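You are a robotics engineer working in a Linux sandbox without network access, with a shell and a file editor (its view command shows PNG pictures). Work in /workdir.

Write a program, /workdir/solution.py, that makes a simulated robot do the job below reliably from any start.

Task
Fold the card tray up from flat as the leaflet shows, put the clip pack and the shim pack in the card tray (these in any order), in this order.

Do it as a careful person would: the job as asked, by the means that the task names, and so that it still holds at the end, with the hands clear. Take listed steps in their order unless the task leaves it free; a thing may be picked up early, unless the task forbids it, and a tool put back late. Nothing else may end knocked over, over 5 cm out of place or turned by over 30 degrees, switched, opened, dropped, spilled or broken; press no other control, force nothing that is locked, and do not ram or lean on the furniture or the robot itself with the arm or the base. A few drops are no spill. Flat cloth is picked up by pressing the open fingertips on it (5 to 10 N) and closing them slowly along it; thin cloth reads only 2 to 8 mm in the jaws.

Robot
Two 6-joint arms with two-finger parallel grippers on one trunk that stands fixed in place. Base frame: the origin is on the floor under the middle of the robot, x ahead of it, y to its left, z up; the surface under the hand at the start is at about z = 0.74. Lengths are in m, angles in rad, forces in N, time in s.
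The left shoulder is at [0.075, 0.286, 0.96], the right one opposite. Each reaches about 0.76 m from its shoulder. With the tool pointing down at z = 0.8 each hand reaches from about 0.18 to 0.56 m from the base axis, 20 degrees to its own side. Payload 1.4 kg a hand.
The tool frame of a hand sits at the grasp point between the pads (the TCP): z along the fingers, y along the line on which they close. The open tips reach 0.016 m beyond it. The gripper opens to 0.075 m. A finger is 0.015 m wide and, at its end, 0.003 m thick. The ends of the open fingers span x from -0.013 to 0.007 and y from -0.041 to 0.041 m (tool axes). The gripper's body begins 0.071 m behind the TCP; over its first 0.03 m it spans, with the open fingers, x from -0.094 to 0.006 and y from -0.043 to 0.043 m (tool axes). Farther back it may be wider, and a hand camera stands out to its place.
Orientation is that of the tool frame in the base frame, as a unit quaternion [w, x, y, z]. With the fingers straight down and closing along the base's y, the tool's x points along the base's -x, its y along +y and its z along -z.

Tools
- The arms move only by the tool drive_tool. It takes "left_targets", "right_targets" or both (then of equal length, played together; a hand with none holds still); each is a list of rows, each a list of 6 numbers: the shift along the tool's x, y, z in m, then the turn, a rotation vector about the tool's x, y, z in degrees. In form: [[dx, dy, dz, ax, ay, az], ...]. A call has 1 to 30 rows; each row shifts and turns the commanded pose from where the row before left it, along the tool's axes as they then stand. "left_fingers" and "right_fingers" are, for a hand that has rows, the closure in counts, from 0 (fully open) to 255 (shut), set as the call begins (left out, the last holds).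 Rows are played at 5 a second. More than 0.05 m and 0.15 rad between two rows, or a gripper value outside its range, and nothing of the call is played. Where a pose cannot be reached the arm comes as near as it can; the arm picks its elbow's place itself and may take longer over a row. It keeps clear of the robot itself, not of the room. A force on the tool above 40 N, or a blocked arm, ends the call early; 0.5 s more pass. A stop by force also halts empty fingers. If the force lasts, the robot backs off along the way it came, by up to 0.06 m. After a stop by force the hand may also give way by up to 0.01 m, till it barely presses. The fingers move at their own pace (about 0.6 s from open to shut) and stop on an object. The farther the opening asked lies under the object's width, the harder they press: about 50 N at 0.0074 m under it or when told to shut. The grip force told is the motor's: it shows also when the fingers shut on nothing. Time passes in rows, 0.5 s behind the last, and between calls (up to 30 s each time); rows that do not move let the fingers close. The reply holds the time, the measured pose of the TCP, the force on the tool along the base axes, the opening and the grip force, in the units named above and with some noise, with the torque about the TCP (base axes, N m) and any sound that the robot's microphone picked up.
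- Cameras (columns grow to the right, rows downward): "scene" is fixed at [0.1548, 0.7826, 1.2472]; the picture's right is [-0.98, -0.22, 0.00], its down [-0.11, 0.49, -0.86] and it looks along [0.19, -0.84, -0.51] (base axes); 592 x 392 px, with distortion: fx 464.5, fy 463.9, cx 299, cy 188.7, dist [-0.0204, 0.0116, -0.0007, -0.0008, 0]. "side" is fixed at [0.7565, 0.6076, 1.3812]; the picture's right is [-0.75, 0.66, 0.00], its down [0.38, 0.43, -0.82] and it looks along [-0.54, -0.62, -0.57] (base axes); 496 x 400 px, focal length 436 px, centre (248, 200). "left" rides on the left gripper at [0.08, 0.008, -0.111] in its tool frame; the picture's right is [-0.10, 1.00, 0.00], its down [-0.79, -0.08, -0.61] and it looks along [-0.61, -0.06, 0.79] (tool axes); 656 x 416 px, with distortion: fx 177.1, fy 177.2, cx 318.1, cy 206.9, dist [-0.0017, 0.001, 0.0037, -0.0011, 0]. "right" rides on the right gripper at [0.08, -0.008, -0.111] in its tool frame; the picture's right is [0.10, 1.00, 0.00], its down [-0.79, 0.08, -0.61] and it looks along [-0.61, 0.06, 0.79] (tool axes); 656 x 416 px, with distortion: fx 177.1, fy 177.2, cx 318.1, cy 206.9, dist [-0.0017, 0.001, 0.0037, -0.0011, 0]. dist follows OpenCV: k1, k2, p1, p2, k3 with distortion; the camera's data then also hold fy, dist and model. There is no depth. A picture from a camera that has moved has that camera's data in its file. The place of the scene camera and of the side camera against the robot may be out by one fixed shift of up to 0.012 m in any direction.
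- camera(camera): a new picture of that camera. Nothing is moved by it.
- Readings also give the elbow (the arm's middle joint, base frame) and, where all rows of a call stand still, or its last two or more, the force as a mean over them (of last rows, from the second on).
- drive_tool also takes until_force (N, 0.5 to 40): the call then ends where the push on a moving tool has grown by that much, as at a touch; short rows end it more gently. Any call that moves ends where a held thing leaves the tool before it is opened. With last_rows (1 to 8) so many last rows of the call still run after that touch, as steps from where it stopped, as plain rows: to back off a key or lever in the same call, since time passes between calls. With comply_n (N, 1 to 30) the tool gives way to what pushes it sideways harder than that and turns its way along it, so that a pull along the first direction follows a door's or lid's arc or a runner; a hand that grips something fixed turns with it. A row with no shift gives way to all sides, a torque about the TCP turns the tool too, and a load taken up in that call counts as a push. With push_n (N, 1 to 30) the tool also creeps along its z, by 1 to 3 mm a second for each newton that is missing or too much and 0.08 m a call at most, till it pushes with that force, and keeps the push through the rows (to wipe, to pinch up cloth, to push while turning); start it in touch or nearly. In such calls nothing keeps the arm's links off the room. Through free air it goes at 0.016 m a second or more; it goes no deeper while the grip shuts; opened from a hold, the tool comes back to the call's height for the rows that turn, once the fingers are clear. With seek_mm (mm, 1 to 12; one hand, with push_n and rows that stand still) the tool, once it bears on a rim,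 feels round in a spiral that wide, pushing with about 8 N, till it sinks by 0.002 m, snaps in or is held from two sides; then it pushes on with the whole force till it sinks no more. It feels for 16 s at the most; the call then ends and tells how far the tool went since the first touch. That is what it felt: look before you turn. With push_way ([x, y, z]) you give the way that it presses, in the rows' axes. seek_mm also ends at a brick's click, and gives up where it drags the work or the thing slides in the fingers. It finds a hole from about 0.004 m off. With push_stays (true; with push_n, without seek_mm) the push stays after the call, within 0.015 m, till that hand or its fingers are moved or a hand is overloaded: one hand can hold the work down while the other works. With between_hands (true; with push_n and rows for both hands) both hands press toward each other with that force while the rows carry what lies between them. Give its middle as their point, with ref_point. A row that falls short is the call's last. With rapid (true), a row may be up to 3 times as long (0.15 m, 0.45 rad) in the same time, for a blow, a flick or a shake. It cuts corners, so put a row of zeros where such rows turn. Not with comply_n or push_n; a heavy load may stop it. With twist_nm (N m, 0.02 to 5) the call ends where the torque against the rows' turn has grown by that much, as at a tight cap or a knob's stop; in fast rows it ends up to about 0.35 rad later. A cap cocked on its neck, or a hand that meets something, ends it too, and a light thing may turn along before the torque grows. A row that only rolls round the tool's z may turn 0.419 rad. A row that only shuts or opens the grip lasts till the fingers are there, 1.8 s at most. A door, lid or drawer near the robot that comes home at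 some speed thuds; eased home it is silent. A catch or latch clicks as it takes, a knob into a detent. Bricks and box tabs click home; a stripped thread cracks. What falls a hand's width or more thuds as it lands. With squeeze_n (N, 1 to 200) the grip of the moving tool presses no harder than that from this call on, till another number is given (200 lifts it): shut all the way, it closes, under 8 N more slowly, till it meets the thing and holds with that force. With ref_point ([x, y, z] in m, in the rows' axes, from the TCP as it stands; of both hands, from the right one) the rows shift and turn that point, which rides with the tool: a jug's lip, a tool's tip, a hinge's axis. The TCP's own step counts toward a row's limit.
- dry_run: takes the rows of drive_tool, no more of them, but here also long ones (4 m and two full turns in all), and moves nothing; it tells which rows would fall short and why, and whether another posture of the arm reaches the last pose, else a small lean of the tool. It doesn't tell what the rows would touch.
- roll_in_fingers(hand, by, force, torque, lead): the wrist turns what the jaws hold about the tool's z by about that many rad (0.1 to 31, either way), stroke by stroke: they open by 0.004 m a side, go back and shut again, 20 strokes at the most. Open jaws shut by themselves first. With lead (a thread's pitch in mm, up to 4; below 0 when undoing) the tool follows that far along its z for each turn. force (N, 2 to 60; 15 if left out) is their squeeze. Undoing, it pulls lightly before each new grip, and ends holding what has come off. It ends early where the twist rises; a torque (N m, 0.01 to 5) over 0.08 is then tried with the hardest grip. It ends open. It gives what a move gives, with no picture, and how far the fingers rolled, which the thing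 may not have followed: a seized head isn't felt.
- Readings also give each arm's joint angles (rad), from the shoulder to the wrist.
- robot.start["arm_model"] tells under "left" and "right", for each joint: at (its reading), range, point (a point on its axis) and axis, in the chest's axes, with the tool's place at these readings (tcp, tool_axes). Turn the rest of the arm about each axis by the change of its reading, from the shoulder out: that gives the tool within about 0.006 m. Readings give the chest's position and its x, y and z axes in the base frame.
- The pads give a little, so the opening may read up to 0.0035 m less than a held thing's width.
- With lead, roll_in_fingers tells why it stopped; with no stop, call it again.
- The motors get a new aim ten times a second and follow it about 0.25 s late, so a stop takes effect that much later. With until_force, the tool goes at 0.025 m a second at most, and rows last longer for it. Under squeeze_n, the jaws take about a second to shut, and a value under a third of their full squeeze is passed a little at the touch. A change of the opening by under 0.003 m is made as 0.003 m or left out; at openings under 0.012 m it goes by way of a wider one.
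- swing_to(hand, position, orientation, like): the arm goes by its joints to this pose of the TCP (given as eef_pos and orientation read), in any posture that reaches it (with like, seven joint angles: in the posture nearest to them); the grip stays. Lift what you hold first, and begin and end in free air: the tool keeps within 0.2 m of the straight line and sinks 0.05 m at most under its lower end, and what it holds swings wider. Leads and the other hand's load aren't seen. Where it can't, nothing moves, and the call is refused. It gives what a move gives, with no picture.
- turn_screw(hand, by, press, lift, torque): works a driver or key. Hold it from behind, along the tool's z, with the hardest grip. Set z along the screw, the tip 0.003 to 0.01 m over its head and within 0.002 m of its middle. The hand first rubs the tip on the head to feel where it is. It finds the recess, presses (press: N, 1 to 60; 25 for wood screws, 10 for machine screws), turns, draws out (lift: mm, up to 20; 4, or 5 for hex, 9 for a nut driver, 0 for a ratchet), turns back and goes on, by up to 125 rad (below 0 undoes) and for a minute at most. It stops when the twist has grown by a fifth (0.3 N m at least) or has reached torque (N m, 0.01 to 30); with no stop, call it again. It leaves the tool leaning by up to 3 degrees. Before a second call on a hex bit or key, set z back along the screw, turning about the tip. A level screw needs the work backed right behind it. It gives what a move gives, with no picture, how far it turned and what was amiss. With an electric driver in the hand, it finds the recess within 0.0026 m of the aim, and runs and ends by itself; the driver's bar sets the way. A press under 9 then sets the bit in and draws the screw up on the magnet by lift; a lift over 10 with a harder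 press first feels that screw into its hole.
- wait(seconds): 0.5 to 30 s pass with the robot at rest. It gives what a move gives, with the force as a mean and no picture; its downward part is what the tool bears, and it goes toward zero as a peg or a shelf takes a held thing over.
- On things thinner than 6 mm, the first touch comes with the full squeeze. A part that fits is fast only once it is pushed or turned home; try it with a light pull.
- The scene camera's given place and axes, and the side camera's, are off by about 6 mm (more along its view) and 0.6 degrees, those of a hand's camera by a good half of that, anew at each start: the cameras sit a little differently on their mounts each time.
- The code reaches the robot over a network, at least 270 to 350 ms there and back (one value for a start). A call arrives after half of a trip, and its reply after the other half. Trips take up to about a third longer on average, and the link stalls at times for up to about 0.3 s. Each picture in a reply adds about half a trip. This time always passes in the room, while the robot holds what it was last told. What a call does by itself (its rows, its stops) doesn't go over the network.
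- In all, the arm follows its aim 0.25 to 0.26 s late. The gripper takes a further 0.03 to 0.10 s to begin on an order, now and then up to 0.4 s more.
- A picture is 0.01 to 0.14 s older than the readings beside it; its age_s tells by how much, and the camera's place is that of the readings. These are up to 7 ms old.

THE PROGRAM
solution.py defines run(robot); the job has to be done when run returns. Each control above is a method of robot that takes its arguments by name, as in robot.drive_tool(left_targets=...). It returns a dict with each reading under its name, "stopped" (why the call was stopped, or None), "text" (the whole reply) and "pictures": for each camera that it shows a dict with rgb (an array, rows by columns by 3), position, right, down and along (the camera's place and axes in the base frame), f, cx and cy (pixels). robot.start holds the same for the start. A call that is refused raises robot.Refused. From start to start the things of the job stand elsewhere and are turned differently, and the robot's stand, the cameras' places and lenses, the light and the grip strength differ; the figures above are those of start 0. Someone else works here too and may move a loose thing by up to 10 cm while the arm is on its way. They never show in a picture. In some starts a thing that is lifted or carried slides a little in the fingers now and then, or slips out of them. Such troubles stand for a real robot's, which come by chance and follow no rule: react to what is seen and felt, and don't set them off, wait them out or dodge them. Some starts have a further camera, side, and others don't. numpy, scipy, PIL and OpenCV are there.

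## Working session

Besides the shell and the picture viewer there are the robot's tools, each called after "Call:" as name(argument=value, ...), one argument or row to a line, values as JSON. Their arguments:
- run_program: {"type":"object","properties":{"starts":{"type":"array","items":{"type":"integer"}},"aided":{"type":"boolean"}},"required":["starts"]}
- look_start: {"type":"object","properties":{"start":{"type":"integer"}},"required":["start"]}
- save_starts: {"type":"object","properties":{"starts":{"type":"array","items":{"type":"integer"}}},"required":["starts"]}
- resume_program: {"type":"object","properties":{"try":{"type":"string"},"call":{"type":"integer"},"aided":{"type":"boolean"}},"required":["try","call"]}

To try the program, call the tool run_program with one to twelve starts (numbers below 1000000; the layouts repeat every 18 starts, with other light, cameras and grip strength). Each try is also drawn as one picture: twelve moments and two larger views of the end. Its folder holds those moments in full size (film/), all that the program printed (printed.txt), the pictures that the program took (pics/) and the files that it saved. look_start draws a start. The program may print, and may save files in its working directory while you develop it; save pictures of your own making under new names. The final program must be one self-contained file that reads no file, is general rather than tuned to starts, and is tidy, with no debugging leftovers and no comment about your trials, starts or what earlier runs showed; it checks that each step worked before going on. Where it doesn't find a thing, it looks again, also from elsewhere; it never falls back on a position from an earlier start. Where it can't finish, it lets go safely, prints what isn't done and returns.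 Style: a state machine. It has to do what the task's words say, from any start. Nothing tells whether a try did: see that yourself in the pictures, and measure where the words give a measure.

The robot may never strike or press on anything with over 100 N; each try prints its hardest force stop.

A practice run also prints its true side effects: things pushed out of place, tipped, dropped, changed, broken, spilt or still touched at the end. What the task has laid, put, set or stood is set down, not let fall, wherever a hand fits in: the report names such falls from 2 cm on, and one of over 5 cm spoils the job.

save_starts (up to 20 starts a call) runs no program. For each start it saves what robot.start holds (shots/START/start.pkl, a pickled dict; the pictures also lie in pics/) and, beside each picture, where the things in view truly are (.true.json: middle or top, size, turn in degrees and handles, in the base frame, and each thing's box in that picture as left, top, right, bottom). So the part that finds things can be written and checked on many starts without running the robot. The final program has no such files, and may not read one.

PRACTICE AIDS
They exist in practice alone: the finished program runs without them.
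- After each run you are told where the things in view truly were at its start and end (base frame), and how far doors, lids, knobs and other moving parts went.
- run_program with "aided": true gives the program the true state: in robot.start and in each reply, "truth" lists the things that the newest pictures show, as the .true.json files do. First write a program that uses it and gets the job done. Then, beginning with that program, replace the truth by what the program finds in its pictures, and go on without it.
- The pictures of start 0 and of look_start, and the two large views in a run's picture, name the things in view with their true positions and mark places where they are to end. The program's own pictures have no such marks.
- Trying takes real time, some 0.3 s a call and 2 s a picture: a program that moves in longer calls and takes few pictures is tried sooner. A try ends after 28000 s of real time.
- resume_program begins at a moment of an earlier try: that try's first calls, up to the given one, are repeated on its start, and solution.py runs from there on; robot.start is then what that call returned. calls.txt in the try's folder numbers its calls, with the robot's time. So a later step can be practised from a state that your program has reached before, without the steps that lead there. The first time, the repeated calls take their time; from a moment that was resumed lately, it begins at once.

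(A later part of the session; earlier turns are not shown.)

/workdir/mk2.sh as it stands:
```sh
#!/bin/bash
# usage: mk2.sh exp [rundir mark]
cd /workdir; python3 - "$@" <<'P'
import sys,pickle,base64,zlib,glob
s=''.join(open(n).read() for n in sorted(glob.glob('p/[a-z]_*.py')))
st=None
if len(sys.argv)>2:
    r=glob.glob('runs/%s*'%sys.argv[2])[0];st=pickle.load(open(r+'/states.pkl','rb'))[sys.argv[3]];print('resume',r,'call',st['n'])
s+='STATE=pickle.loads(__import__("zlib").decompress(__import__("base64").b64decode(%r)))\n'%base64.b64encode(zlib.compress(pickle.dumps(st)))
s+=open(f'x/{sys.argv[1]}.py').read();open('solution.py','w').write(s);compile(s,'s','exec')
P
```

```bash
cd /workdir && cat p/d_rig.py p/e_eyes.py
```

```text
# ---------------------------------------------------------------- the robot

STIFFNESS = np.array([80, 80, 80, 10, 10, 10.0])
FRICTION_LAG = np.array([0.005, 0.023, 0.015, 0.015, 0.013, 0.012])
LINK_WEIGHTS = np.array([1.5, 1.2, 1.3])[:, None] * [0, 0, -9.8]
# Spread of an arm's errors: joint zeros, flange (shift, turn), shoulder (shift, turn), sag, play.
ARM_SPREAD = np.r_[0.02, 0.025, 0.025, 0.03, 0.03, 0.04, [0.004] * 3, [0.02] * 3, [0.005] * 3, [0.012] * 3,
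                   0.004, 0.006, 0.012, 0.004, 0.002, 0.002, 0.003, 0.003, 0.003]
ARM_DRIFT = np.r_[[0.001] * 3, [0.002] * 3, np.zeros(21)]
FINGER_ENDS = np.array([[0.006, 0.0392, 0.0155], [0.006, -0.0392, 0.0155]])

HAND_CORNERS = np.array([(x, side * y, z) for side in (1, -1) for x, y, z in (
    (0, 0.04, 0.016), (-0.098, 0.045, -0.06), (0.007, 0.045, -0.06), (0.1, 0.022, -0.098), (0.105, 0.022, -0.15),
    (-0.06, 0.04, -0.17))])
TRUNK_FRONT, TRUNK_TOP = 0.17, 0.92


def apart(a, b):
    """Room between two hands at the poses a and b, along the line between them."""
    way = a[:3, 3] - b[:3, 3]
    way /= np.linalg.norm(way)
    return (apply(a, HAND_CORNERS) @ way).min() - (apply(b, HAND_CORNERS) @ way).max()


class Arm:
    """One soft arm: what it reads, what it was told, and how its true pose differs from both."""

    def __init__(self, hand, start):
        self.hand = hand
        self.kin = Kinematics(start['arm_model'][hand], np.array(start['chest position']))
        self.errors = np.zeros(len(ARM_SPREAD))
        self.lag = np.array([0.85 * FRICTION_LAG, -0.85 * FRICTION_LAG])
        self.sightings = ([], [])
        self.fingers = np.eye(4)
        self.read(start)
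        self.mount = inv(View(start['pictures'][hand]).pose) @ self.reading
        self.command = self.reading
        self.relax()

    def read(self, reply):
        self.reading = pose(Rotation.from_quat(np.roll(reply[self.hand + '_orientation'], -1)).as_matrix(),
                            reply[self.hand + '_eef_pos'])
        self.q = self.kin.inverse(self.reading, np.array(reply[self.hand + '_joint angles'])[self.kin.MOVING])[0]
        self.gap = 1000 * reply[self.hand + '_grip_width']

    def relax(self):
        """Take the present pose as the goal, with no push."""
        self.goal, self.aim = self.now(), self.q
        self.way, self.push = np.zeros(6), np.zeros(6)

    def flange(self, q, errors, strain=0):
        """The tool's pose as its camera's mount has it, for joint readings q and these errors."""
        _, axes, points = self.kin.chain(q)
        masses = np.array([(points[1] + points[2]) / 2, (points[2] + points[3]) / 2, points[5]])
        dq = errors[:6] + errors[21:] * strain
        for j in (1, 2, 3):
            dq[j] += errors[17 + j] * axes[j] @ np.cross(masses[j - 1:] - points[j], LINK_WEIGHTS[j - 1:]).sum(0)
        middle = pose(p=(0.35, 0, 0.8))
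        return middle @ from_six(errors[12:18]) @ inv(middle) @ self.kin.forward(q + dq) @ from_six(errors[6:12])

    def strain(self):
        return np.tanh((self.kin.inverse(self.command, self.q)[0] - self.q) / 0.005)

    def now(self):
        return self.flange(self.q, self.errors, self.strain()) @ self.fingers

    def solve(self, T, q, margin=0.05):
        """Joint readings that truly put the fingertip at T, and the turn (rad) it had to give up for that."""
        tip = pose(p=TIP)
        for _ in range(2):
            goal = self.kin.forward(q) @ inv(self.flange(q, self.errors) @ self.fingers) @ T
            q, shift, turn = self.kin.inverse(goal, q, margin)
            if shift > 0.001:
                for _ in range(2):
                    offset = self.kin.forward(q)[:3, :3] @ tip[:3, 3]
                    q, shift, turn = self.kin.inverse(pose(goal[:3, :3], apply(goal, TIP) - offset), q, margin, 0.02)
        return q, (turn if shift < 0.003 else np.inf)

    def plan(self, path, push=None):
        """Commanded poses for a true path; they lead by the joints' lag and by what it takes to push."""
        before, out = self.push, []
        push = before if push is None else push
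        aim, way = self.aim, self.way
        for i, T in enumerate(path):
            q, turn = self.solve(T, aim)
            if turn > 0.17:
                raise Trouble('the %s hand cannot reach' % self.hand)
            aim, way = q, np.clip(way + (q - aim) / 0.003, -1, 1)
            wrench = before + (push - before) * min(1, (i + 1) / min(len(path), 4))
            lead = np.abs(way) * np.where(way > 0, *self.lag) + self.kin.jacobian(q)[1].T @ wrench / STIFFNESS
            out.append(self.kin.forward(np.clip(q + lead, *self.kin.limits.T)))
        self.goal, self.aim, self.way, self.push = path[-1], aim, way, push
        return out

    def fits(self, *poses):
        """Whether the hand reaches all these poses with ease and stays clear of the trunk."""
        corners = np.vstack([apply(T, HAND_CORNERS) for T in poses])
        if np.maximum(corners[:, 0] - TRUNK_FRONT, corners[:, 2] - TRUNK_TOP).min() < 0:
            return False
        q = self.aim
        for T in poses:
            q, turn = self.solve(T, q, 0.11)
            if turn > 0.01:
                return False
        return True

    def learn_lag(self):
        """After a move through free air, what is left of the way is the joints' lag."""
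        rest = np.clip(self.aim - self.q, -0.04, 0.04)
        self.lag += 0.6 * rest * np.array([self.way > 0.9, self.way < -0.9])

    def sight_fingers(self, view):
        """Find the open fingers' ends in a picture, and from them the fingers' place against the camera."""
        if self.gap < OPEN - 1:
            return
        for end, found in zip(FINGER_ENDS, self.sightings):
            guess, behind = view.project(apply(self.mount, [end, end - (0.003, 0, 0.01)]))
            pixel = find_fingertip(view, guess, (guess - behind) / np.linalg.norm(guess - behind))
            if pixel is not None:
                found.append(pixel)
        if all(self.sightings):
            pixels = [np.median(found, 0) for found in self.sightings]

            def misfit(six):
                seen = view.project(apply(self.mount @ from_six(six), FINGER_ENDS))
                return np.r_[(seen - pixels).ravel() / 0.3, six[:3] / 0.003, six[3:] / 0.006]
            self.fingers = from_six(least_squares(misfit, np.zeros(6), x_scale=0.003).x)


class Rig:
    """Both arms and the tray's pose, estimated together from the hand cameras' pictures."""

    def __init__(self, robot):
        self.robot = robot
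        self.arms = {hand: Arm(hand, robot.start) for hand in HANDS}
        self.tray = np.eye(4)
        self.spread = np.diag(np.r_[0.05, 0.05, 0.2, ARM_SPREAD, ARM_SPREAD] ** 2)
        self.clicks = 0

    def take(self, reply):
        for arm in self.arms.values():
            arm.read(reply)
        self.clicks += sum(line.count('click') for line in reply['text'].splitlines() if 'heard' in line)
        return reply

    def wait(self, seconds):
        self.take(self.robot.wait(seconds=seconds))

    def view(self, camera):
        """A new picture; a hand camera's pose is corrected for the arm's errors."""
        view = View(self.robot.camera(camera=camera)['pictures'][camera])
        if camera in HANDS:
            arm = self.arms[camera]
            arm.q = arm.kin.inverse(view.pose @ arm.mount, arm.q)[0]
            view.pose = self.camera_pose(camera)
        return view

    def camera_pose(self, hand):
        arm = self.arms[hand]
        return arm.flange(arm.q, arm.errors, arm.strain()) @ inv(arm.mount)

    def here(self, hand):
        """The tool's true pose in the tray's frame."""
        return inv(self.tray) @ self.arms[hand].now()

    def aimed(self, hand):
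        """The tool's goal in the tray's frame."""
        return inv(self.tray) @ self.arms[hand].goal

    def loosen(self, by=0.03):
        """The tray may have moved by about this much."""
        self.spread[:3, :3] += np.diag([by, by, 6 * by]) ** 2

    def fuse(self, hand, seen, information):
        """Kalman update with the tray's pose as seen by this hand's camera; False if it cannot be right."""
        arm, n = self.arms[hand], len(ARM_SPREAD)
        first = 3 + n * HANDS.index(hand)
        columns = np.r_[0:3, first:first + n]
        strain = arm.strain()

        def moved(change):
            return pose(rot([0, 0, change[2]]) @ self.tray[:3, :3], self.tray[:3, 3] + [change[0], change[1], 0])

        def expect(change):
            return arm.mount @ inv(arm.flange(arm.q, arm.errors + change[3:], strain)) @ moved(change)

        self.spread[columns[3:], columns[3:]] += ARM_DRIFT ** 2
        noise = np.linalg.inv(information) + np.diag([0.0005] * 3 + [0.003] * 3) ** 2
        change, J = np.zeros(len(self.spread)), np.zeros((6, len(self.spread)))
        for _ in range(3):
            base = to_six(inv(seen) @ expect(change[columns]))
            J[:, columns] = np.array([to_six(inv(seen) @ expect(change[columns] + 1e-5 * unit)) - base
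                                      for unit in np.eye(len(columns))]).T / 1e-5
            surprise = J @ change - base
            doubt = np.linalg.inv(J @ self.spread @ J.T + noise)
            gain = self.spread @ J.T @ doubt
            change = gain @ surprise
        self.surprise = surprise @ doubt @ surprise
        if self.surprise > 60:
            return False
        self.spread = self.spread - gain @ J @ self.spread
        self.tray = moved(change)
        for i, name in enumerate(HANDS):
            self.arms[name].errors = self.arms[name].errors + change[3 + n * i:3 + n * (i + 1)]
        return True

    def move(self, ways, step=25, turn=0.1, gap=None, push=None, at=TIP, still=0, free=False, frame=None, **options):
        """Move hands through poses of the frame (the tray's by default), step mm a row.

        gap is the jaws' opening in mm, push the force at the tool's point `at` once it is there.
        With free, the move ends in free air and teaches the arm's lag.
        """
        frame = self.tray if frame is None else frame
        paths = {}
        for hand, way in ways.items():
            arm = self.arms[hand]
            way = [frame @ T for T in np.reshape(way, (-1, 4, 4))]
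            wrench = None
            if push is not None:
                force = frame[:3, :3] @ np.array(push[hand] if isinstance(push, dict) else push, float)
                wrench = np.r_[force, np.cross(way[-1][:3, :3] @ np.array(at), force)]
            path = arm.plan(interpolate(arm.goal, way, step / 1000, turn), wrench)
            paths[hand] = path + path[-1:] * (still + 2 * free)
        if gap is not None:
            options.update({hand + '_fingers': int(np.clip(255 * (1 - gap / OPEN), 0, 255)) for hand in ways})
            options.setdefault('squeeze_n', 200)
        self.play(paths, options)
        for hand in ways if free else ():
            self.arms[hand].learn_lag()

    def play(self, paths, options):
        """Play commanded poses; after a grip that lost its touch the rest of them is still played."""
        for _ in range(12):
            rows = {}
            for hand in paths:
                paths[hand] = interpolate(self.arms[hand].command, paths[hand], 0.049, 0.145)
            count = min(30, max(map(len, paths.values())))
            for hand, path in paths.items():
                arm = self.arms[hand]
                poses = [arm.command] + (path + path[-1:] * count)[:count]
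                steps = [to_six(inv(a) @ b) for a, b in zip(poses, poses[1:])]
                rows[hand + '_targets'] = [np.r_[s[:3], np.degrees(s[3:])].tolist() for s in steps]
            try:
                reply = self.take(self.robot.drive_tool(**rows, **options))
            except self.robot.Refused as refusal:
                raise Trouble(str(refusal))
            stopped = reply['stopped'] or ('out of reach' if 'out of reach' in reply['text'] else None)
            for hand, path in paths.items():
                arm = self.arms[hand]
                arm.command = arm.reading if stopped else path[min(count, len(path)) - 1]
            if stopped and 'held thing' not in stopped:
                raise Trouble(stopped)
            if stopped:
                words = stopped.split()
                count = int(words[words.index('row') + 1]) - 1 if 'row' in words else count - 1
            if all(len(path) <= count for path in paths.values()):
                return
            paths = {hand: path[min(count, len(path) - 1):] for hand, path in paths.items()}


# ---------------------------------------------------------------- keeping track of the tray

BASE_GRID = grid(62, 104, 1)
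BASE_PATCH = np.s_[260 - 104:260 + 105, 150 - 62:150 + 63]


def ink(card, size):
    """Thin marks on the card, and where there is card around them."""
    ground = cv2.morphologyEx(card, cv2.MORPH_CLOSE, disc(size))
    return ground - card, cv2.erode(cv2.morphologyEx(card, cv2.MORPH_CLOSE, disc(size + 2)), disc(3)) > 0.6


class Eyes:
    """Keeps track of the tray: its pose, its folds and the print on its base."""

    def __init__(self, rig):
        self.rig = rig
        self.blank = draw_blank()
        self.print_sum, self.print_weight = 1e-3 * self.blank[BASE_PATCH], 1e-3
        self.angles = dict(FLAT)

    def flat(self):
        return self.angles == FLAT

    def find(self, views):
        """Search the whole bench for the flat blank."""
        bench = flat_pose(0.42, 0, 0)
        share, found = find_blank([(view, inv(view.pose) @ bench) for view in views], self.blank,
                                  (420, 650), np.arange(-90, 90, 4))
        if share > 0.3:
            self.rig.tray = bench @ found
            self.rig.loosen()
        return share > 0.3

    def look(self, hand):
        """Measure the tray's pose with this hand's camera. Gives the picture, or None if it is not seen."""
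        view = self.rig.view(hand)
        self.rig.arms[hand].sight_fingers(view)
        expected = inv(view.pose) @ self.rig.tray
        for wide in (False, True):
            T, information = (self.by_outline if self.flat() else self.by_print)(view, expected, wide)
            for _ in range(0 if T is None else 2):
                if self.rig.fuse(hand, T, information):
                    view.pose, view.tray = self.rig.camera_pose(hand), T
                    if self.flat():
                        self.learn_print(view)
                    return view
                self.rig.loosen(0.1)
        return None

    def by_outline(self, view, T, wide):
        if wide:
            T = T @ find_blank([(view, T)], self.blank, (300, 400), np.arange(-32, 33, 4))[1]
        T, self.quality, information = align(view, T, self.blank, [12, 12, 8, 8, 5, 5, 3, 2, 1.5, 1])
        return (T, information) if self.quality > 0.8 else (None, None)

    def learn_print(self, view):
        seen, clear = view.sample(view.tray, BASE_GRID, np.clip(view.card, -0.3, 1.3), view.clear)
        eye = inv(view.tray)[:3, 3]
        sharpness = (0.15 * eye[2] / ((BASE_GRID - eye) ** 2).sum(-1)) ** 3
        weight = (sharpness * (clear > 0.99) * ink(seen, 11)[1]).astype(np.float32)
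        if (weight > 0).mean() > 0.3:
            self.print_sum = self.print_sum + weight * seen / np.median(seen[weight > 0])
            self.print_weight = self.print_weight + weight
            self.blank[BASE_PATCH] = self.print_sum / self.print_weight

    def by_print(self, view, T, wide):
        step, reach, turn = (2, 150, 40) if wide else (2, 45, 16)
        seen, clear = view.sample(T, grid(62 + reach + reach % 2, 104 + reach + reach % 2, step),
                                  np.clip(blur(view.card, 0.7), -0.3, 1.6), view.clear)
        marks, on_card = ink(seen, 7)
        marks = np.minimum(marks, 0.6) * on_card * (clear > 0.99)
        wanted = ink(shrink(self.blank[BASE_PATCH], step), 7)[0]
        T = T @ match(marks - blur(marks, 4), wanted - blur(wanted, 4), np.arange(-turn, turn + 1, 2), step)[1]
        seen, = view.sample(T, BASE_GRID, view.card)
        T, self.quality, information = align(view, T, self.blank[BASE_PATCH], [2, 2, 1.5, 1, 1],
                                             self.open_floor(T) * ink(seen, 11)[1], (0.01, 0.04))
        return (T, information) if self.quality > 0.6 else (None, None)

    def open_floor(self, T):
        """The part of the base that no raised panel hides from the camera."""
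        eye = inv(T)[:3, 3]
        mask = np.ones(BASE_GRID.shape[:2], np.uint8)
        for name, corners in panels(self.angles).items():
            if name != 'base' and corners[:, 2].max() < eye[2] - 0.01:
                shadow = eye + (corners - eye) * eye[2] / (eye[2] - corners[:, 2:])
                cv2.fillPoly(mask, [np.round((shadow - BASE_GRID[0, 0])[:, :2] * 1000).astype(np.int32)], 0)
        return cv2.erode(mask, disc(7))
```

```bash
cd /workdir && cat p/f_ops.py
```

```text
# ---------------------------------------------------------------- what the hands do

BASE = pose()
HOVER = 86


class Crease:
    """Poses of a hand whose jaws close across a crease, given by its inner fingertip.

    out runs outwards from the crease and up from the base (mm); tilt raises the outer finger.
    """

    def __init__(self, outwards, point, yaw, leans):
        self.frame = pose(Rz(outwards), np.array(point) / 1000)
        self.yaw, self.leans = yaw, leans

    @classmethod
    def of_wall(cls, hand, side, along, leans):
        s = SIGN[hand]
        return cls(90 - 90 * side, (side * WALL_CREASE, s * along, 0), -90 * s * side, -s * side * np.array(leans))

    @classmethod
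    def of_end(cls, hand):
        s = SIGN[hand]
        return cls(90 * s, (-10, 0, 0), -90 * s, (0, 0))

    def finger(self, gap):
        return np.array((0.004, np.sign(self.yaw) * gap / 2000, TIP[2]))

    def pose(self, out, up, tilt, gap):
        lean = np.interp(tilt, (0, 42), self.leans)
        return self.frame @ tool((out, 0, up), self.yaw, lean, -tilt, self.finger(gap))

    def where(self, T, gap):
        return 1000 * apply(inv(self.frame) @ T, self.finger(gap))[[0, 2]]


class Hands:
    """The single moves of the job. Each begins and ends with the hands above the tray."""

    def __init__(self, rig, eyes):
        self.rig, self.eyes = rig, eyes

    def gap(self, hand):
        return self.rig.arms[hand].gap

    def rest(self, *hands):
        self.rig.move({hand: tool((310, SIGN[hand] * 300, 900), -SIGN[hand] * 20) for hand in hands},
                      40, 0.13, frame=BASE, free=True)

    def hover(self, hand, T, gap):
        """Go to a pose above the tray, and see that the tray is still there."""
        rig = self.rig
        rig.move({hand: T}, 35, 0.13, gap=gap, free=True)
        before = rig.tray
        self.eyes.look(hand)
        moved = to_six(inv(before) @ rig.tray)
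        if np.linalg.norm(moved[:3]) > 0.03 or abs(moved[5]) > 0.2:
            raise Trouble('the tray has moved')
        rig.move({hand: T}, free=True)

    def reach(self, hand, crease, out, up, tilt, width, press=None, finger=None, **options):
        """Put the inner fingertip of jaws that are `width` apart at a place by the crease."""
        self.rig.move({hand: crease.pose(out, up, tilt, width)}, push=None if press is None else (0, 0, -press),
                      at=crease.finger(width if finger is None else finger), **options)

    def hold(self, hand, x, y, ry=-10, brace=0):
        """Press the base onto the table with the closed fingers."""
        T = tool((x, SIGN[hand] * y, -1), 0, -SIGN[hand] * 15, ry)
        self.hover(hand, raised(T, HOVER), 0)
        self.rig.move({hand: raised(T, 10)}, 20, free=True)
        self.rig.move({hand: T}, 3, push=(0, 0, -4))
        self.rig.move({hand: T}, push=(brace, 0, -18), still=1)
        self.rig.loosen(0.005)

    def lift(self, hand, height=HOVER):
        T = self.rig.aimed(hand)
        self.rig.move({hand: raised(T, 4)}, 1, push=(0, 0, 0))
        self.rig.move({hand: raised(T, height)}, 20)

    def drag(self, target):
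        """Slide the tray towards the target with a closed finger of each hand pressed on it."""
        rig = self.rig
        way = to_six(inv(rig.tray) @ target)
        way = from_six(way / max(1, np.linalg.norm(way[:3]) / 0.15, abs(way[5]) / 0.45))
        touch = self.drag_points(way)
        before = rig.tray
        rig.move({hand: raised(T, HOVER) for hand, T in touch.items()}, 35, 0.13, gap=0, free=True)
        for hand in HANDS:
            self.eyes.look(hand)
        if np.linalg.norm(rig.tray[:3, 3] - before[:3, 3]) > 0.025:
            return
        rig.move({hand: raised(T, 12) for hand, T in touch.items()}, 15, free=True)
        rig.move(touch, 3, push=(0, 0, -6), still=1)
        start = [apply(rig.arms[hand].now(), TIP) for hand in HANDS]
        shifts = {hand: apply(way @ T, TIP) - apply(T, TIP) for hand, T in touch.items()}
        pulls = {hand: 3 * shift / max(np.linalg.norm(shift), 0.006) - (0, 0, 6) for hand, shift in shifts.items()}
        touch = {hand: way @ T for hand, T in touch.items()}
        rig.move(touch, 10, 0.05, push=pulls, still=2)
        end = [apply(rig.arms[hand].now(), TIP) for hand in HANDS]
        rig.move(touch, push=(0, 0, -5), still=1)
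        rig.move({hand: raised(T, 12) for hand, T in touch.items()}, 4, push=(0, 0, 0))
        rig.move({hand: raised(T, HOVER) for hand, T in touch.items()}, 20, free=True)
        start, end = (flat_pose(*(a + b)[:2] / 2, np.degrees(np.arctan2(*(a - b)[1::-1]))) for a, b in (start, end))
        rig.tray = end @ inv(start) @ rig.tray
        rig.loosen()
        for hand in HANDS:
            self.eyes.look(hand)

    def drag_points(self, way):
        """For each hand, a pose on the card that it can follow all the way."""
        rig = self.rig
        if self.eyes.flat():
            options = list(itertools.product((130, 70, 10), (-10, -25, 0, -38), (0, -50, 50, -100, 100), (0, 45, 80)))
        else:
            options = list(itertools.product((84,), (-10, -20, -30), (-15, -35), (0,)))
        good = {hand: [] for hand in HANDS}
        for y, ry, x, yaw in options:
            for hand, s in SIGN.items():
                T = tool((x, s * y, -1), -s * yaw, -s * 15, ry)
                if rig.arms[hand].fits(*[rig.tray @ A @ raised(T, z) for A in (BASE, way) for z in (0, HOVER)]):
                    good[hand].append(T)
                    for other in good[OTHER[hand]]:
                        if apart(T, other) > 0.04:
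                            return {hand: T, OTHER[hand]: other}
        raise Trouble('the tray is out of reach')

    def calibrate(self, hand):
        """Look at the blank from poses like those of the work to come."""
        s = SIGN[hand]
        for x, y, z, yaw, lean, ry in ((-10, 200, 55, 0, 45, 0), (-10, 190, 35, 0, 0, 0), (0, 140, 50, 90, 35, 0),
                                       (-90, 70, 35, 90, 10, 0), (80, 70, 40, 90, 20, -15),
                                       (-15, 50, 40, 0, 15, -15), (0, 50, 70, 10, 5, 0)):
            T = tool((x, s * y, z), -s * yaw, -s * lean, ry)
            if self.rig.arms[hand].fits(self.rig.tray @ T):
                self.rig.move({hand: T}, 35, 0.13, gap=OPEN, free=True)
                self.eyes.look(hand)
        self.rest(hand)

    def pinch_wall(self, hand, side, tilts):
        """Press beside the crease with one finger and tip the flat wall up by its edge with the other."""
        rig, crease = self.rig, Crease.of_wall(hand, side, 70, (10, 0) if side == FAR else (10, 30))
        self.hover(hand, crease.pose(-7, HOVER, 8, OPEN), OPEN)
        self.hover(hand, crease.pose(-7, 40, 0, OPEN), OPEN)
        rig.move({hand: crease.pose(-7, 9, -3, OPEN)}, 15, free=True)
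        self.reach(hand, crease, -7, -1, -3, OPEN, 4, 0, step=3)
        self.reach(hand, crease, -7, -1, -3, OPEN, 24, 30, still=1)
        self.reach(hand, crease, -7, -1, -3, OPEN, gap=0, squeeze_n=18, still=1)
        say('pinch', hand)
        out, tilt = min(0, 60 - self.gap(hand)), 0
        for step in tilts:
            if self.gap(hand) < 52:
                break
            out, tilt = min(0, 60 - self.gap(hand)), step
            self.reach(hand, crease, out, -1, tilt, self.gap(hand) + 2, np.interp(tilt, (15, 42), (24, 17)),
                       turn=0.04, gap=0, squeeze_n=18 + tilt / 100)
            say('lift%d' % tilt, hand)
        if self.gap(hand) > 48:
            rig.wait(6)
        self.reach(hand, crease, out, 1, tilt, self.gap(hand) + 2, 0, gap=OPEN, still=2)
        rig.move({hand: [crease.pose(out - 6, up, max(8, 0.6 * tilt), OPEN) for up in (30, HOVER)]}, 15)

    def raise_wall(self, hand, side, start, top):
        """Push a slanting wall up by its edge and far down into the tray, so that it springs back to upright."""
        rig, crease, radius = self.rig, Crease.of_wall(hand, side, 62, (22, 22)), 46
        low = max(0, WALL_HEIGHT * sind(start) - 28)

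        def stage(angle, clear=0):
            up = np.interp(angle, (start, 50, 90), (low + 1, max(low + 1, 24), 38)) if start < 50 else 36
            tilt, gap = np.interp(angle, (60, 90, 115, 150), (0, 14, 14, 0)), np.interp(angle, (50, 90), (OPEN, 40))
            out = WALL_HEIGHT * cosd(angle) + 1.5 + (WALL_HEIGHT * sind(angle) - up) * sind(tilt)
            if angle > 100:
                out, up = radius * cosd(angle) + 1.5, radius * sind(angle) - 1.5 * cosd(angle) - 1.5
            return crease.pose(out + clear, up, tilt, -gap), gap

        def force(angle):
            size = min(10 * (angle - max(start, angle / 2)), 620) / (radius if angle > 100 else WALL_HEIGHT)
            return np.array([-side * max(3, 0.6 * size * sind(angle)), 0, size * cosd(angle)])

        beside, gap = stage(start, 11)
        self.hover(hand, raised(beside, HOVER - low), gap)
        rig.move({hand: raised(beside, 10)}, 20, free=True)
        rig.move({hand: beside}, 3, still=1)
        say('beside', hand)
        for angle in [start] + [a for a in (35, 50, 70, 90, 115, top) if a > start + 5]:
            T, gap = stage(angle)
            rig.move({hand: T}, 5, 0.06, gap=gap, push=force(angle), at=crease.finger(-gap), still=1)
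            say('up%d' % angle, hand)
        rig.wait(3)
        rig.move({hand: stage(115)[0]}, 10, push=force(90))
        rig.move({hand: [crease.pose(out, up, 0, -gap) for out, up in ((8, 44), (24, 50), (26, HOVER))]}, 12,
                 push=(0, 0, 0))

    def fold_ear(self, hand, side):
        """Sweep an ear round into the tray and pinch it back against its wall, so that it springs back to square."""
        rig, slant = self.rig, 14 if side == NEAR else 5

        def at(x, y, tilt=0, up=24, gap=OPEN):
            return Crease.of_wall(hand, side, y, (40, 40)).pose(x - WALL_CREASE, up, tilt, gap)

        rig.move({hand: at(112, 149, -slant, HOVER, 0)}, 35, 0.13, gap=0, free=True)
        rig.move({hand: at(112, 149, -slant, gap=0)}, 20, free=True)
        rig.move({hand: at(70, 150, -slant, gap=30)}, 12, gap=30)
        rig.move({hand: [at(42, 146, -slant), at(32, 137, -slant), at(29, 122, -slant / 2), at(29, 92), at(33, 70)]},
                 12, gap=OPEN, still=1)
        say('swept', hand)
        rig.move({hand: at(57, 70, gap=12)}, gap=12, squeeze_n=28, still=5)
        say('ear', hand)
        rig.move({hand: at(31, 70)}, gap=OPEN, still=2)
        rig.move({hand: [at(27, 88), at(24, 112), at(24, 130, 0, 50), at(25, 140, 0, HOVER)]}, 13, free=True)

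    def pinch_flap(self, hand):
        """Tip the inner wall of a flat end flap up, enough for a finger to get under it."""
        rig, crease = self.rig, Crease.of_end(hand)
        self.hover(hand, crease.pose(INNER_CREASE - 3, 72, 0, OPEN), OPEN)
        rig.move({hand: crease.pose(INNER_CREASE - 3, 10, -3, OPEN)}, 20, free=True)
        self.reach(hand, crease, INNER_CREASE - 3, -1, -3, OPEN, 3, 0, step=3)
        self.reach(hand, crease, INNER_CREASE - 26, -1, -3, OPEN, 3, 0, step=5, still=1)
        self.reach(hand, crease, INNER_CREASE - 18, -1, -3, OPEN, 24, 30, still=1)
        self.reach(hand, crease, INNER_CREASE - 18, -1, -3, OPEN, gap=0, squeeze_n=14, still=1)
        say('pinch', hand)
        out = FLAP_END - 2 - self.gap(hand)
        for tilt in (9, 17, 26):
            self.reach(hand, crease, out, -1, tilt, self.gap(hand) + 2, np.interp(tilt, (15, 42), (24, 17)),
                       turn=0.04, gap=0, squeeze_n=14 + tilt / 100)
        say('lift', hand)
        rig.wait(4)
        self.reach(hand, crease, out + 3, 1, 26, self.gap(hand) + 2, 0, gap=OPEN, still=2)
        rig.move({hand: [crease.pose(out + 6, 30, 15, OPEN), crease.pose(out + 10, 70, 0, OPEN)]}, 15, free=True)

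    def raise_flap(self, hand):
        """Slide one finger under the edge of the end flap and swing the flap up."""
        rig, crease, gap = self.rig, Crease.of_end(hand), 50

        def at(out, up):
            return crease.pose(out, up, -47, -gap)

        rig.move({hand: at(259, 55)}, gap=gap, free=True)
        rig.move({hand: at(256, 9)}, 15, free=True)
        rig.move({hand: at(252, -1)}, 4, push=(0, 0, -2), at=crease.finger(-gap))
        rig.move({hand: at(208, -1)}, 8, at=crease.finger(-gap))
        say('p0', hand)
        rig.move({hand: [at(OUTER_CREASE + 104 * cosd(a), 104 * sind(a)) for a in (10, 25, 45, 70)]}, 10, push=(0, 0, 0))
        say('p1', hand)
        rig.move({hand: [at(190, 80), at(235, 80), at(250, 95)]}, 15, free=True)

    def roll(self, hand, *stages):
        """Stages of (out, up, lean, gap, pull inwards, press down) for the inner fingertip at an end."""
        crease = Crease.of_end(hand)
        for out, up, lean, gap, pull, press in stages:
            self.rig.move({hand: crease.pose(out, up, -lean, gap)}, 8, 0.06, gap=gap,
                          push=(0, -SIGN[hand] * pull, -press), at=crease.finger(gap), still=1)
            say('roll', hand)

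    def grip_wall(self, hand, side, tilt):
        """Take a long wall between the jaws and stand it `tilt` past upright."""
        def at(x, z, ry=0):
            return tool((side * x, SIGN[hand] * 62, z), -SIGN[hand] * 90, -SIGN[hand] * 25, side * ry)

        self.rig.loosen(0.01)
        self.hover(hand, at(76, 90), 62)
        self.rig.move({hand: at(74, 24)}, free=True)
        self.rig.move({hand: at(67.2 - 0.3 * tilt, 24, -tilt)}, gap=0, squeeze_n=60, still=3)
        say('grip', hand)

    def release_wall(self, hand):
        self.rig.move({hand: self.rig.aimed(hand)}, push=(0, 0, 0), gap=45, still=3)
        self.rig.move({hand: raised(self.rig.aimed(hand), 68)}, 20)

    def roll_end(self, hand):
        """Roll the raised flap over the ears and press its tabs home; the other hand squares the long walls."""
        rig, other, crease = self.rig, OTHER[hand], Crease.of_end(hand)
        rig.move({hand: crease.pose(235, 95, -46, 30)}, gap=30, free=True)
        rig.move({hand: [crease.pose(240, 50, -46, 30), crease.pose(215, 36, -46, 30)]}, 15, free=True)
        self.roll(hand, (177, 55, 46, 30, 0, 0), (146, 78, 46, 30, 1, 0), (112, 86, 46, 30, 3, 0), (96, 85, 46, 30, 5, 2),
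                  (85, 79, 36, 36, 5, 6), (81, 73, 26, 40, 3, 8), (60, 80, 25, 60, 3, 3))
        say('r1', hand)
        self.eyes.angles.update({('outer', SIGN[hand]): 92, ('top', SIGN[hand]): 45, ('inner', SIGN[hand]): 25})
        self.lift(other, 90)
        self.grip_wall(other, NEAR, 4)
        self.release_wall(other)
        self.grip_wall(other, FAR, -1)
        rig.move({other: rig.aimed(other)}, push=(0, 0, -10), still=2)
        mark('gripped' + hand)
        self.roll(hand, (54, 62, 10, 60, 3, 5), (56, 45, 0, 57, 3, 6), (63, 31, 0, 49, 2, 6), (75, 24, 0, 36, 1, 6))
        say('r2', hand)
        rig.clicks = 0
        for press in (12, 17):
            self.reach(hand, crease, 104, 19, 0, 0, 7, gap=0, step=12, still=4)
            say('shut', hand)
            self.reach(hand, crease, 101, 19, 0, 9, 5, 0, gap=0, squeeze_n=6, still=4)
            for up, force in ((16, press - 3), (12, press), (9, press + 2)):
                if not rig.clicks:
                    self.reach(hand, crease, 101, up, 0, 9, force, 0, still=3)
                    say('slide', hand)
            if rig.clicks:
                break
        self.reach(hand, crease, 101, 16, 0, 9, 0, still=2)
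        self.reach(hand, crease, 90, 16, 0, 30, gap=30, still=4)
        self.reach(hand, crease, 82, HOVER, 0, 46, gap=46, step=15)
        self.release_wall(other)
        return rig.clicks > 0
```

```bash
cd /workdir && cat p/g_job.py p/z_dev.py x/fold.py; cat tr.sh lv.py mont.py
```

```text
# ---------------------------------------------------------------- the job

class Job:
    def __init__(self, robot):
        self.rig = Rig(robot)
        self.eyes = Eyes(self.rig)
        self.hands = Hands(self.rig, self.eyes)
        self.fixed_cameras = [name for name in robot.start['pictures'] if name not in HANDS]

    def survey(self):
        rig = self.rig
        self.views = []
        for x, y, z, yaw in ((300, 330, 935, 35), (330, 170, 935, 0), (400, 200, 920, -25)):
            rig.move({h: tool((x, SIGN[h] * y, z), -SIGN[h] * yaw) for h in HANDS}, 40, 0.13, gap=OPEN,
                     frame=BASE, free=True)
            if not self.views:
                self.views = [rig.view(name) for name in self.fixed_cameras]
            self.views += [rig.view(hand) for hand in HANDS]
            if self.eyes.find(self.views):
                for hand in HANDS:
                    self.eyes.look(hand)

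    def centre(self, slack=1.0):
        for _ in range(4):
            x, y, _, _, _, yaw = to_six(inv(self.work) @ self.rig.tray)
            if max(abs(x) / 0.012, abs(y) / 0.02, abs(yaw) / 0.07) < slack:
                return
            self.hands.drag(self.work)
            self.hands.rest(*HANDS)
            slack = 1.3

    def inspect(self, hand):
        s = SIGN[hand]
        self.hands.rest(OTHER[hand])
        self.rig.loosen()
        self.rig.move({hand: tool((-15, s * 60, 100), 0, -s * 8)}, 35, 0.13, gap=0, free=True)
        return self.eyes.look(hand)



# ================================================================ development harness
import pickle, copy, time
np.set_printoptions(precision=4, suppress=True, linewidth=200)
class Dev:
    n=0;log=[];states={};truth=None;last={};J=None;V=1;r=None
    @staticmethod
    def things(): return {t['name']:t for t in Dev.truth or []}
    @staticmethod
    def angles():
        sh={'right':'R','left':'L','front':'f','back':'b','ear':'E','outer':'O','inner':'I','wall':'','top':'T'}
        return ' '.join(sorted(''.join(sh[w] for w in n.split()[2:])+'=%.0f'%t['now'] for n,t in Dev.things().items() if 'now' in t and abs(t['now'])>1.4))
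    @staticmethod
    def off():
        t=Dev.things().get('card tray');T=Dev.J.rig.tray
        return '' if not t else 'tray(%.0f %.0f %.0f)%s off(%.0f %.0f %.0f)'%(*np.array(t['centre'][:2])*1000,wrap(t['yaw']+90),' TILT%d'%t['tilt'] if t['tilt'] else '',*(T[:2,3]-t['centre'][:2])*1000,wrap(yaw_of(T)-t['yaw']-90))
L1=lambda v:'('+' '.join('%.0f'%x for x in v)+')'
class Proxy:
    def __init__(s,robot): s.robot=robot;s.start=robot.start;s.Refused=robot.Refused;Dev.truth=robot.start.get('truth');Dev.r=robot.start
    def __getattr__(s,k):
        def f(**a):
            r=getattr(s.robot,k)(**a);Dev.n+=1;Dev.truth=r.get('truth') or Dev.truth
            if k!='camera':
                Dev.r=r;Dev.log.append(dict(kind=k,n=Dev.n,a={i:v for i,v in a.items() if 'targets' not in i},r={i:v for i,v in r.items() if i!='pictures'}))
                if r['stopped'] and (Dev.V>1 or 'held thing' not in r['stopped']): print('STOP',Dev.n,r['stopped'][:110])
                for l in r['text'].split('\n'):
                    if not l.startswith(('t:','left_','right_','chest','stops so')) and 'joints allow' not in l and l.strip() and not (r['stopped'] and r['stopped'] in l): print('  !',Dev.n,l[:200])
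            else: Dev.log.append(dict(kind='cam',n=Dev.n,name=a['camera'],c=r['pictures'][a['camera']],truth=r.get('truth')))
            return r
        return f
def say(tag,*hs,v=1):
    if Dev.V<v: return
    g=Dev.J.rig;R=g.tray[:3,:3].T
    print(tag,Dev.n,*['%s p%s e%s F%s w%.1f'%(h[0],L1(1000*apply(g.here(h),TIP)),L1(1000*(apply(g.here(h),TIP)-apply(g.aimed(h),TIP))),L1(R@np.array(Dev.r[h+'_ft_force'])),g.arms[h].gap) for h in hs],'|',Dev.angles(),Dev.off())
def mark(name):
    J=Dev.J;d=lambda o,*ex:{k:v for k,v in o.__dict__.items() if k not in ex}
    Dev.states[name]=copy.deepcopy(dict(n=Dev.n,job=d(J,'rig','eyes','views','hands'),rig=d(J.rig,'robot','arms'),eyes=d(J.eyes,'rig'),arms={h:dict(d(a,'kin'),kin=a.kin.__dict__) for h,a in J.rig.arms.items()}))
    if Dev.V>0: print('MARK',name,Dev.n)
def restore(robot,st):
    J=Job.__new__(Job);J.__dict__.update(st['job']);J.rig=Rig.__new__(Rig);J.rig.__dict__.update(st['rig']);J.rig.robot=robot;J.rig.arms={}
    for h,a in st['arms'].items():
        A=J.rig.arms[h]=Arm.__new__(Arm);A.__dict__.update(a);A.kin=Kinematics.__new__(Kinematics);A.kin.__dict__.update(a['kin'])
    J.eyes=Eyes.__new__(Eyes);J.eyes.__dict__.update(st['eyes']);J.eyes.rig=J.rig;Dev.n=st['n']
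    if 'Hands' in globals(): J.hands=Hands(J.rig,J.eyes)
    return J
_look=Eyes.look
def _l(s,hand,*a,**k):
    b=s.rig.here(hand);T0=s.rig.tray;cam=s.rig.camera_pose(hand);a0=dict(s.angles);v=_look(s,hand,*a,**k);e=[e for e in Dev.log if e['kind']=='cam'][-1]
    e.update(before=inv(cam)@T0,after=inv(s.rig.camera_pose(hand))@s.rig.tray,seen=v and v.tray,tray=s.rig.tray,angles0=a0,angles=dict(s.angles),gap=s.rig.arms[hand].gap)
    if Dev.V>0: print('look',hand[0],Dev.n,'ok' if v else 'FAILED','q%.2f s%.0f'%(s.quality,getattr(s.rig,'surprise',0)),'tip',L1(1000*(apply(s.rig.here(hand),TIP)-apply(b,TIP))),Dev.off())
    return v
Eyes.look=_l
def true_angles(truth,tray):
    A={};T={t['name']:t for t in truth or []}
    for n,t in T.items():
        if 'now' not in t: continue
        x,y,_=apply(inv(tray),t['pivot']);side=1 if x>0 else -1;end=1 if y>0 else -1
        A[('ear',side,end) if 'ear' in n else ('outer',end) if 'outer' in n else ('inner',end) if 'inner' in n else ('top',end) if 'top' in n else ('wall',side)]=t['now']
    return A
def print(*a,_p=print,**k):
    with open('trace.txt','a') as f: _p(*a,file=f)
    if Dev.loud or str(a[0]).startswith(('*','TROUBLE','STOP')): _p(*a,**k)
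Dev.loud=True
def run(robot):
    Dev.loud=False
    robot=Proxy(robot);t0=time.process_time();Dev.J=J=restore(robot,STATE) if STATE else Job(robot)
    try: job(J)
    except Trouble as e: print('TROUBLE',e)
    finally:
        mark('end');print('cpu %.0f'%(time.process_time()-t0));pickle.dump(Dev.states,open('states.pkl','wb'));pickle.dump(dict(log=Dev.log,blank=J.eyes.blank),open('log.pkl','wb'))
def check(J,h,tag,**exp):
    J.eyes.angles.update({k:v for k,v in true_angles(Dev.truth,J.rig.tray).items()})
    J.inspect(OTHER[h]);J.inspect(h);J.eyes.angles.update(true_angles(Dev.truth,J.rig.tray));print('*' if tag.startswith('end') else '',tag,Dev.n,Dev.angles(),Dev.off());mark(tag);J.centre(1.8)
def job(J):
    H=J.hands;A=J.eyes.angles
    if not STATE:
        J.survey();T=J.rig.tray;J.work=flat_pose(np.clip(T[0,3]-.07,.39,.41),np.clip(T[1,3],-.02,.06),0);J.centre();H.rest(*HANDS)
        for h in HANDS: H.calibrate(h)
        mark('cal')
    h='left' if J.work[1,3]>=0 else 'right';o=OTHER[h]
    for side in(NEAR,FAR):
        for k in range(4):
            if A['wall',side]<19: H.pinch_wall(h,side,(12,22) if A['wall',side]<6 else (14,28,42));check(J,h,'pinch%d_%d'%(side,k))
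        for k in range(2):
            if 12<=A['wall',side]<75 and max(A['ear',side,e] for e in(1,-1))<20:
                H.rest(h);H.hold(o,*((14,56,-10,-3) if side==NEAR else(-25,56,-17,3)));H.raise_wall(h,side,A['wall',side],150);H.rest(h);H.lift(o);check(J,h,'raise%d_%d'%(side,k))
        if A['wall',side]<50: return
    for h in HANDS:
        o=OTHER[h];s=SIGN[h]
        if min(A['ear',side,s] for side in(1,-1))<45:
            H.rest(h);H.hold(o,-5,45)
            for side in(FAR,NEAR):
                if A['ear',side,s]<45: H.fold_ear(h,side);A.update(true_angles(Dev.truth,J.rig.tray))
            H.rest(h);H.lift(o);check(J,o,'ears'+h)
    for h in HANDS:
        o=OTHER[h];s=SIGN[h]
        if A['outer',s]>85: continue
        H.rest(h);H.hold(o,-15,60)
        for k in range(3):
            if A['inner',s]+A['top',s]<5: H.pinch_flap(h);J.eyes.look(h);A.update(true_angles(Dev.truth,J.rig.tray));print('flap',Dev.n,Dev.angles())
        mark('flap'+h);H.raise_flap(h);mark('plough'+h);ok=H.roll_end(h);H.rest(h);check(J,o,'end'+h)
        if not ok: return
grep -v '^look.*ok' runs/$1*/trace.txt | grep -v MARK | sed -E 's/[LR][bf]E=[0-9-]+ //g; s/off\(.*//; s/[LR]I=9[89] [LR]O=90 [LR]T=8[01] //' | cut -c1-160
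import sys,glob,pickle,numpy as np
r=glob.glob('runs/%s*'%sys.argv[1])[0];d=pickle.load(open(r+'/log.pkl','rb'))
a,b=map(int,sys.argv[2].split(':'));hs=sys.argv[3:] or['left','right']
sh={'right':'R','left':'L','front':'f','back':'b','ear':'E','outer':'O','inner':'I','wall':'','top':'T'}
L=lambda v:'('+' '.join('%.0f'%x for x in v)+')'
for e in d['log']:
    if not a<=e['n']<=b or e['kind']=='cam': continue
    r=e['r'];T={t['name']:t for t in r.get('truth') or []};t=T.get('card tray')
    print(e['n'],'t%.1f'%r['t'],*['%s p%s F%s w%.1f g%.0f'%(h[0],L(np.array(r[h+'_eef_pos'])*1000),L(r[h+'_ft_force']),r[h+'_grip_width']*1000,r[h+'_gripper_force']) for h in hs],'|',' '.join(sorted(''.join(sh[w] for w in n.split()[2:])+'=%.0f'%t['now'] for n,t in T.items() if 'now' in t and abs(t['now'])>1.4)),t and '%s yaw%.0f tilt%.0f'%(L(np.array(t['centre'])*1000),t['yaw'],t['tilt']),(r['stopped'] or '')[:60])
import sys,glob,pickle,cv2,numpy as np
# mont.py run n1,n2.. [scale] [crop x0,y0,x1,y1]
r=glob.glob('runs/%s*'%sys.argv[1])[0];d=pickle.load(open(r+'/log.pkl','rb'))
C=[e for e in d['log'] if e['kind']=='cam']
if sys.argv[2].startswith('-'): C=C[int(sys.argv[2]):]
elif ':' in sys.argv[2]: a,b=map(int,sys.argv[2].split(':'));C=[e for e in C if a<=e['n']<=b]
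elif sys.argv[2]!='all': C=[e for e in C if str(e['n']) in sys.argv[2].split(',')]
sc=float(sys.argv[3]) if len(sys.argv)>3 else 1
ims=[]
for e in C:
    im=np.zeros((416,656,3),np.uint8);a=e['c']['rgb'][:416,:656,::-1];im[:a.shape[0],:a.shape[1]]=a
    if len(sys.argv)>4: x0,y0,x1,y1=map(int,sys.argv[4].split(','));im=im[y0:y1,x0:x1]
    im=cv2.resize(im,None,fx=sc,fy=sc,interpolation=cv2.INTER_CUBIC if sc>1 else cv2.INTER_AREA);cv2.putText(im,'%d %s'%(e['n'],e['name']),(3,15),0,.55,(0,255,255),1);ims.append(im)
k=max(1,min(len(ims),1990//ims[0].shape[1]))
if len(ims)==4 and k==3:k=2
while len(ims)%k: ims.append(ims[0]*0)
cv2.imwrite('v/a.png',np.vstack([np.hstack(ims[i:i+k]) for i in range(0,len(ims),k)]))
```

```bash
cd /workdir && ./mk2.sh fold && ls -la solution.py
```

```text
-rw-r--r-- 1 agent agent 56828 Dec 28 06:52 solution.py
```

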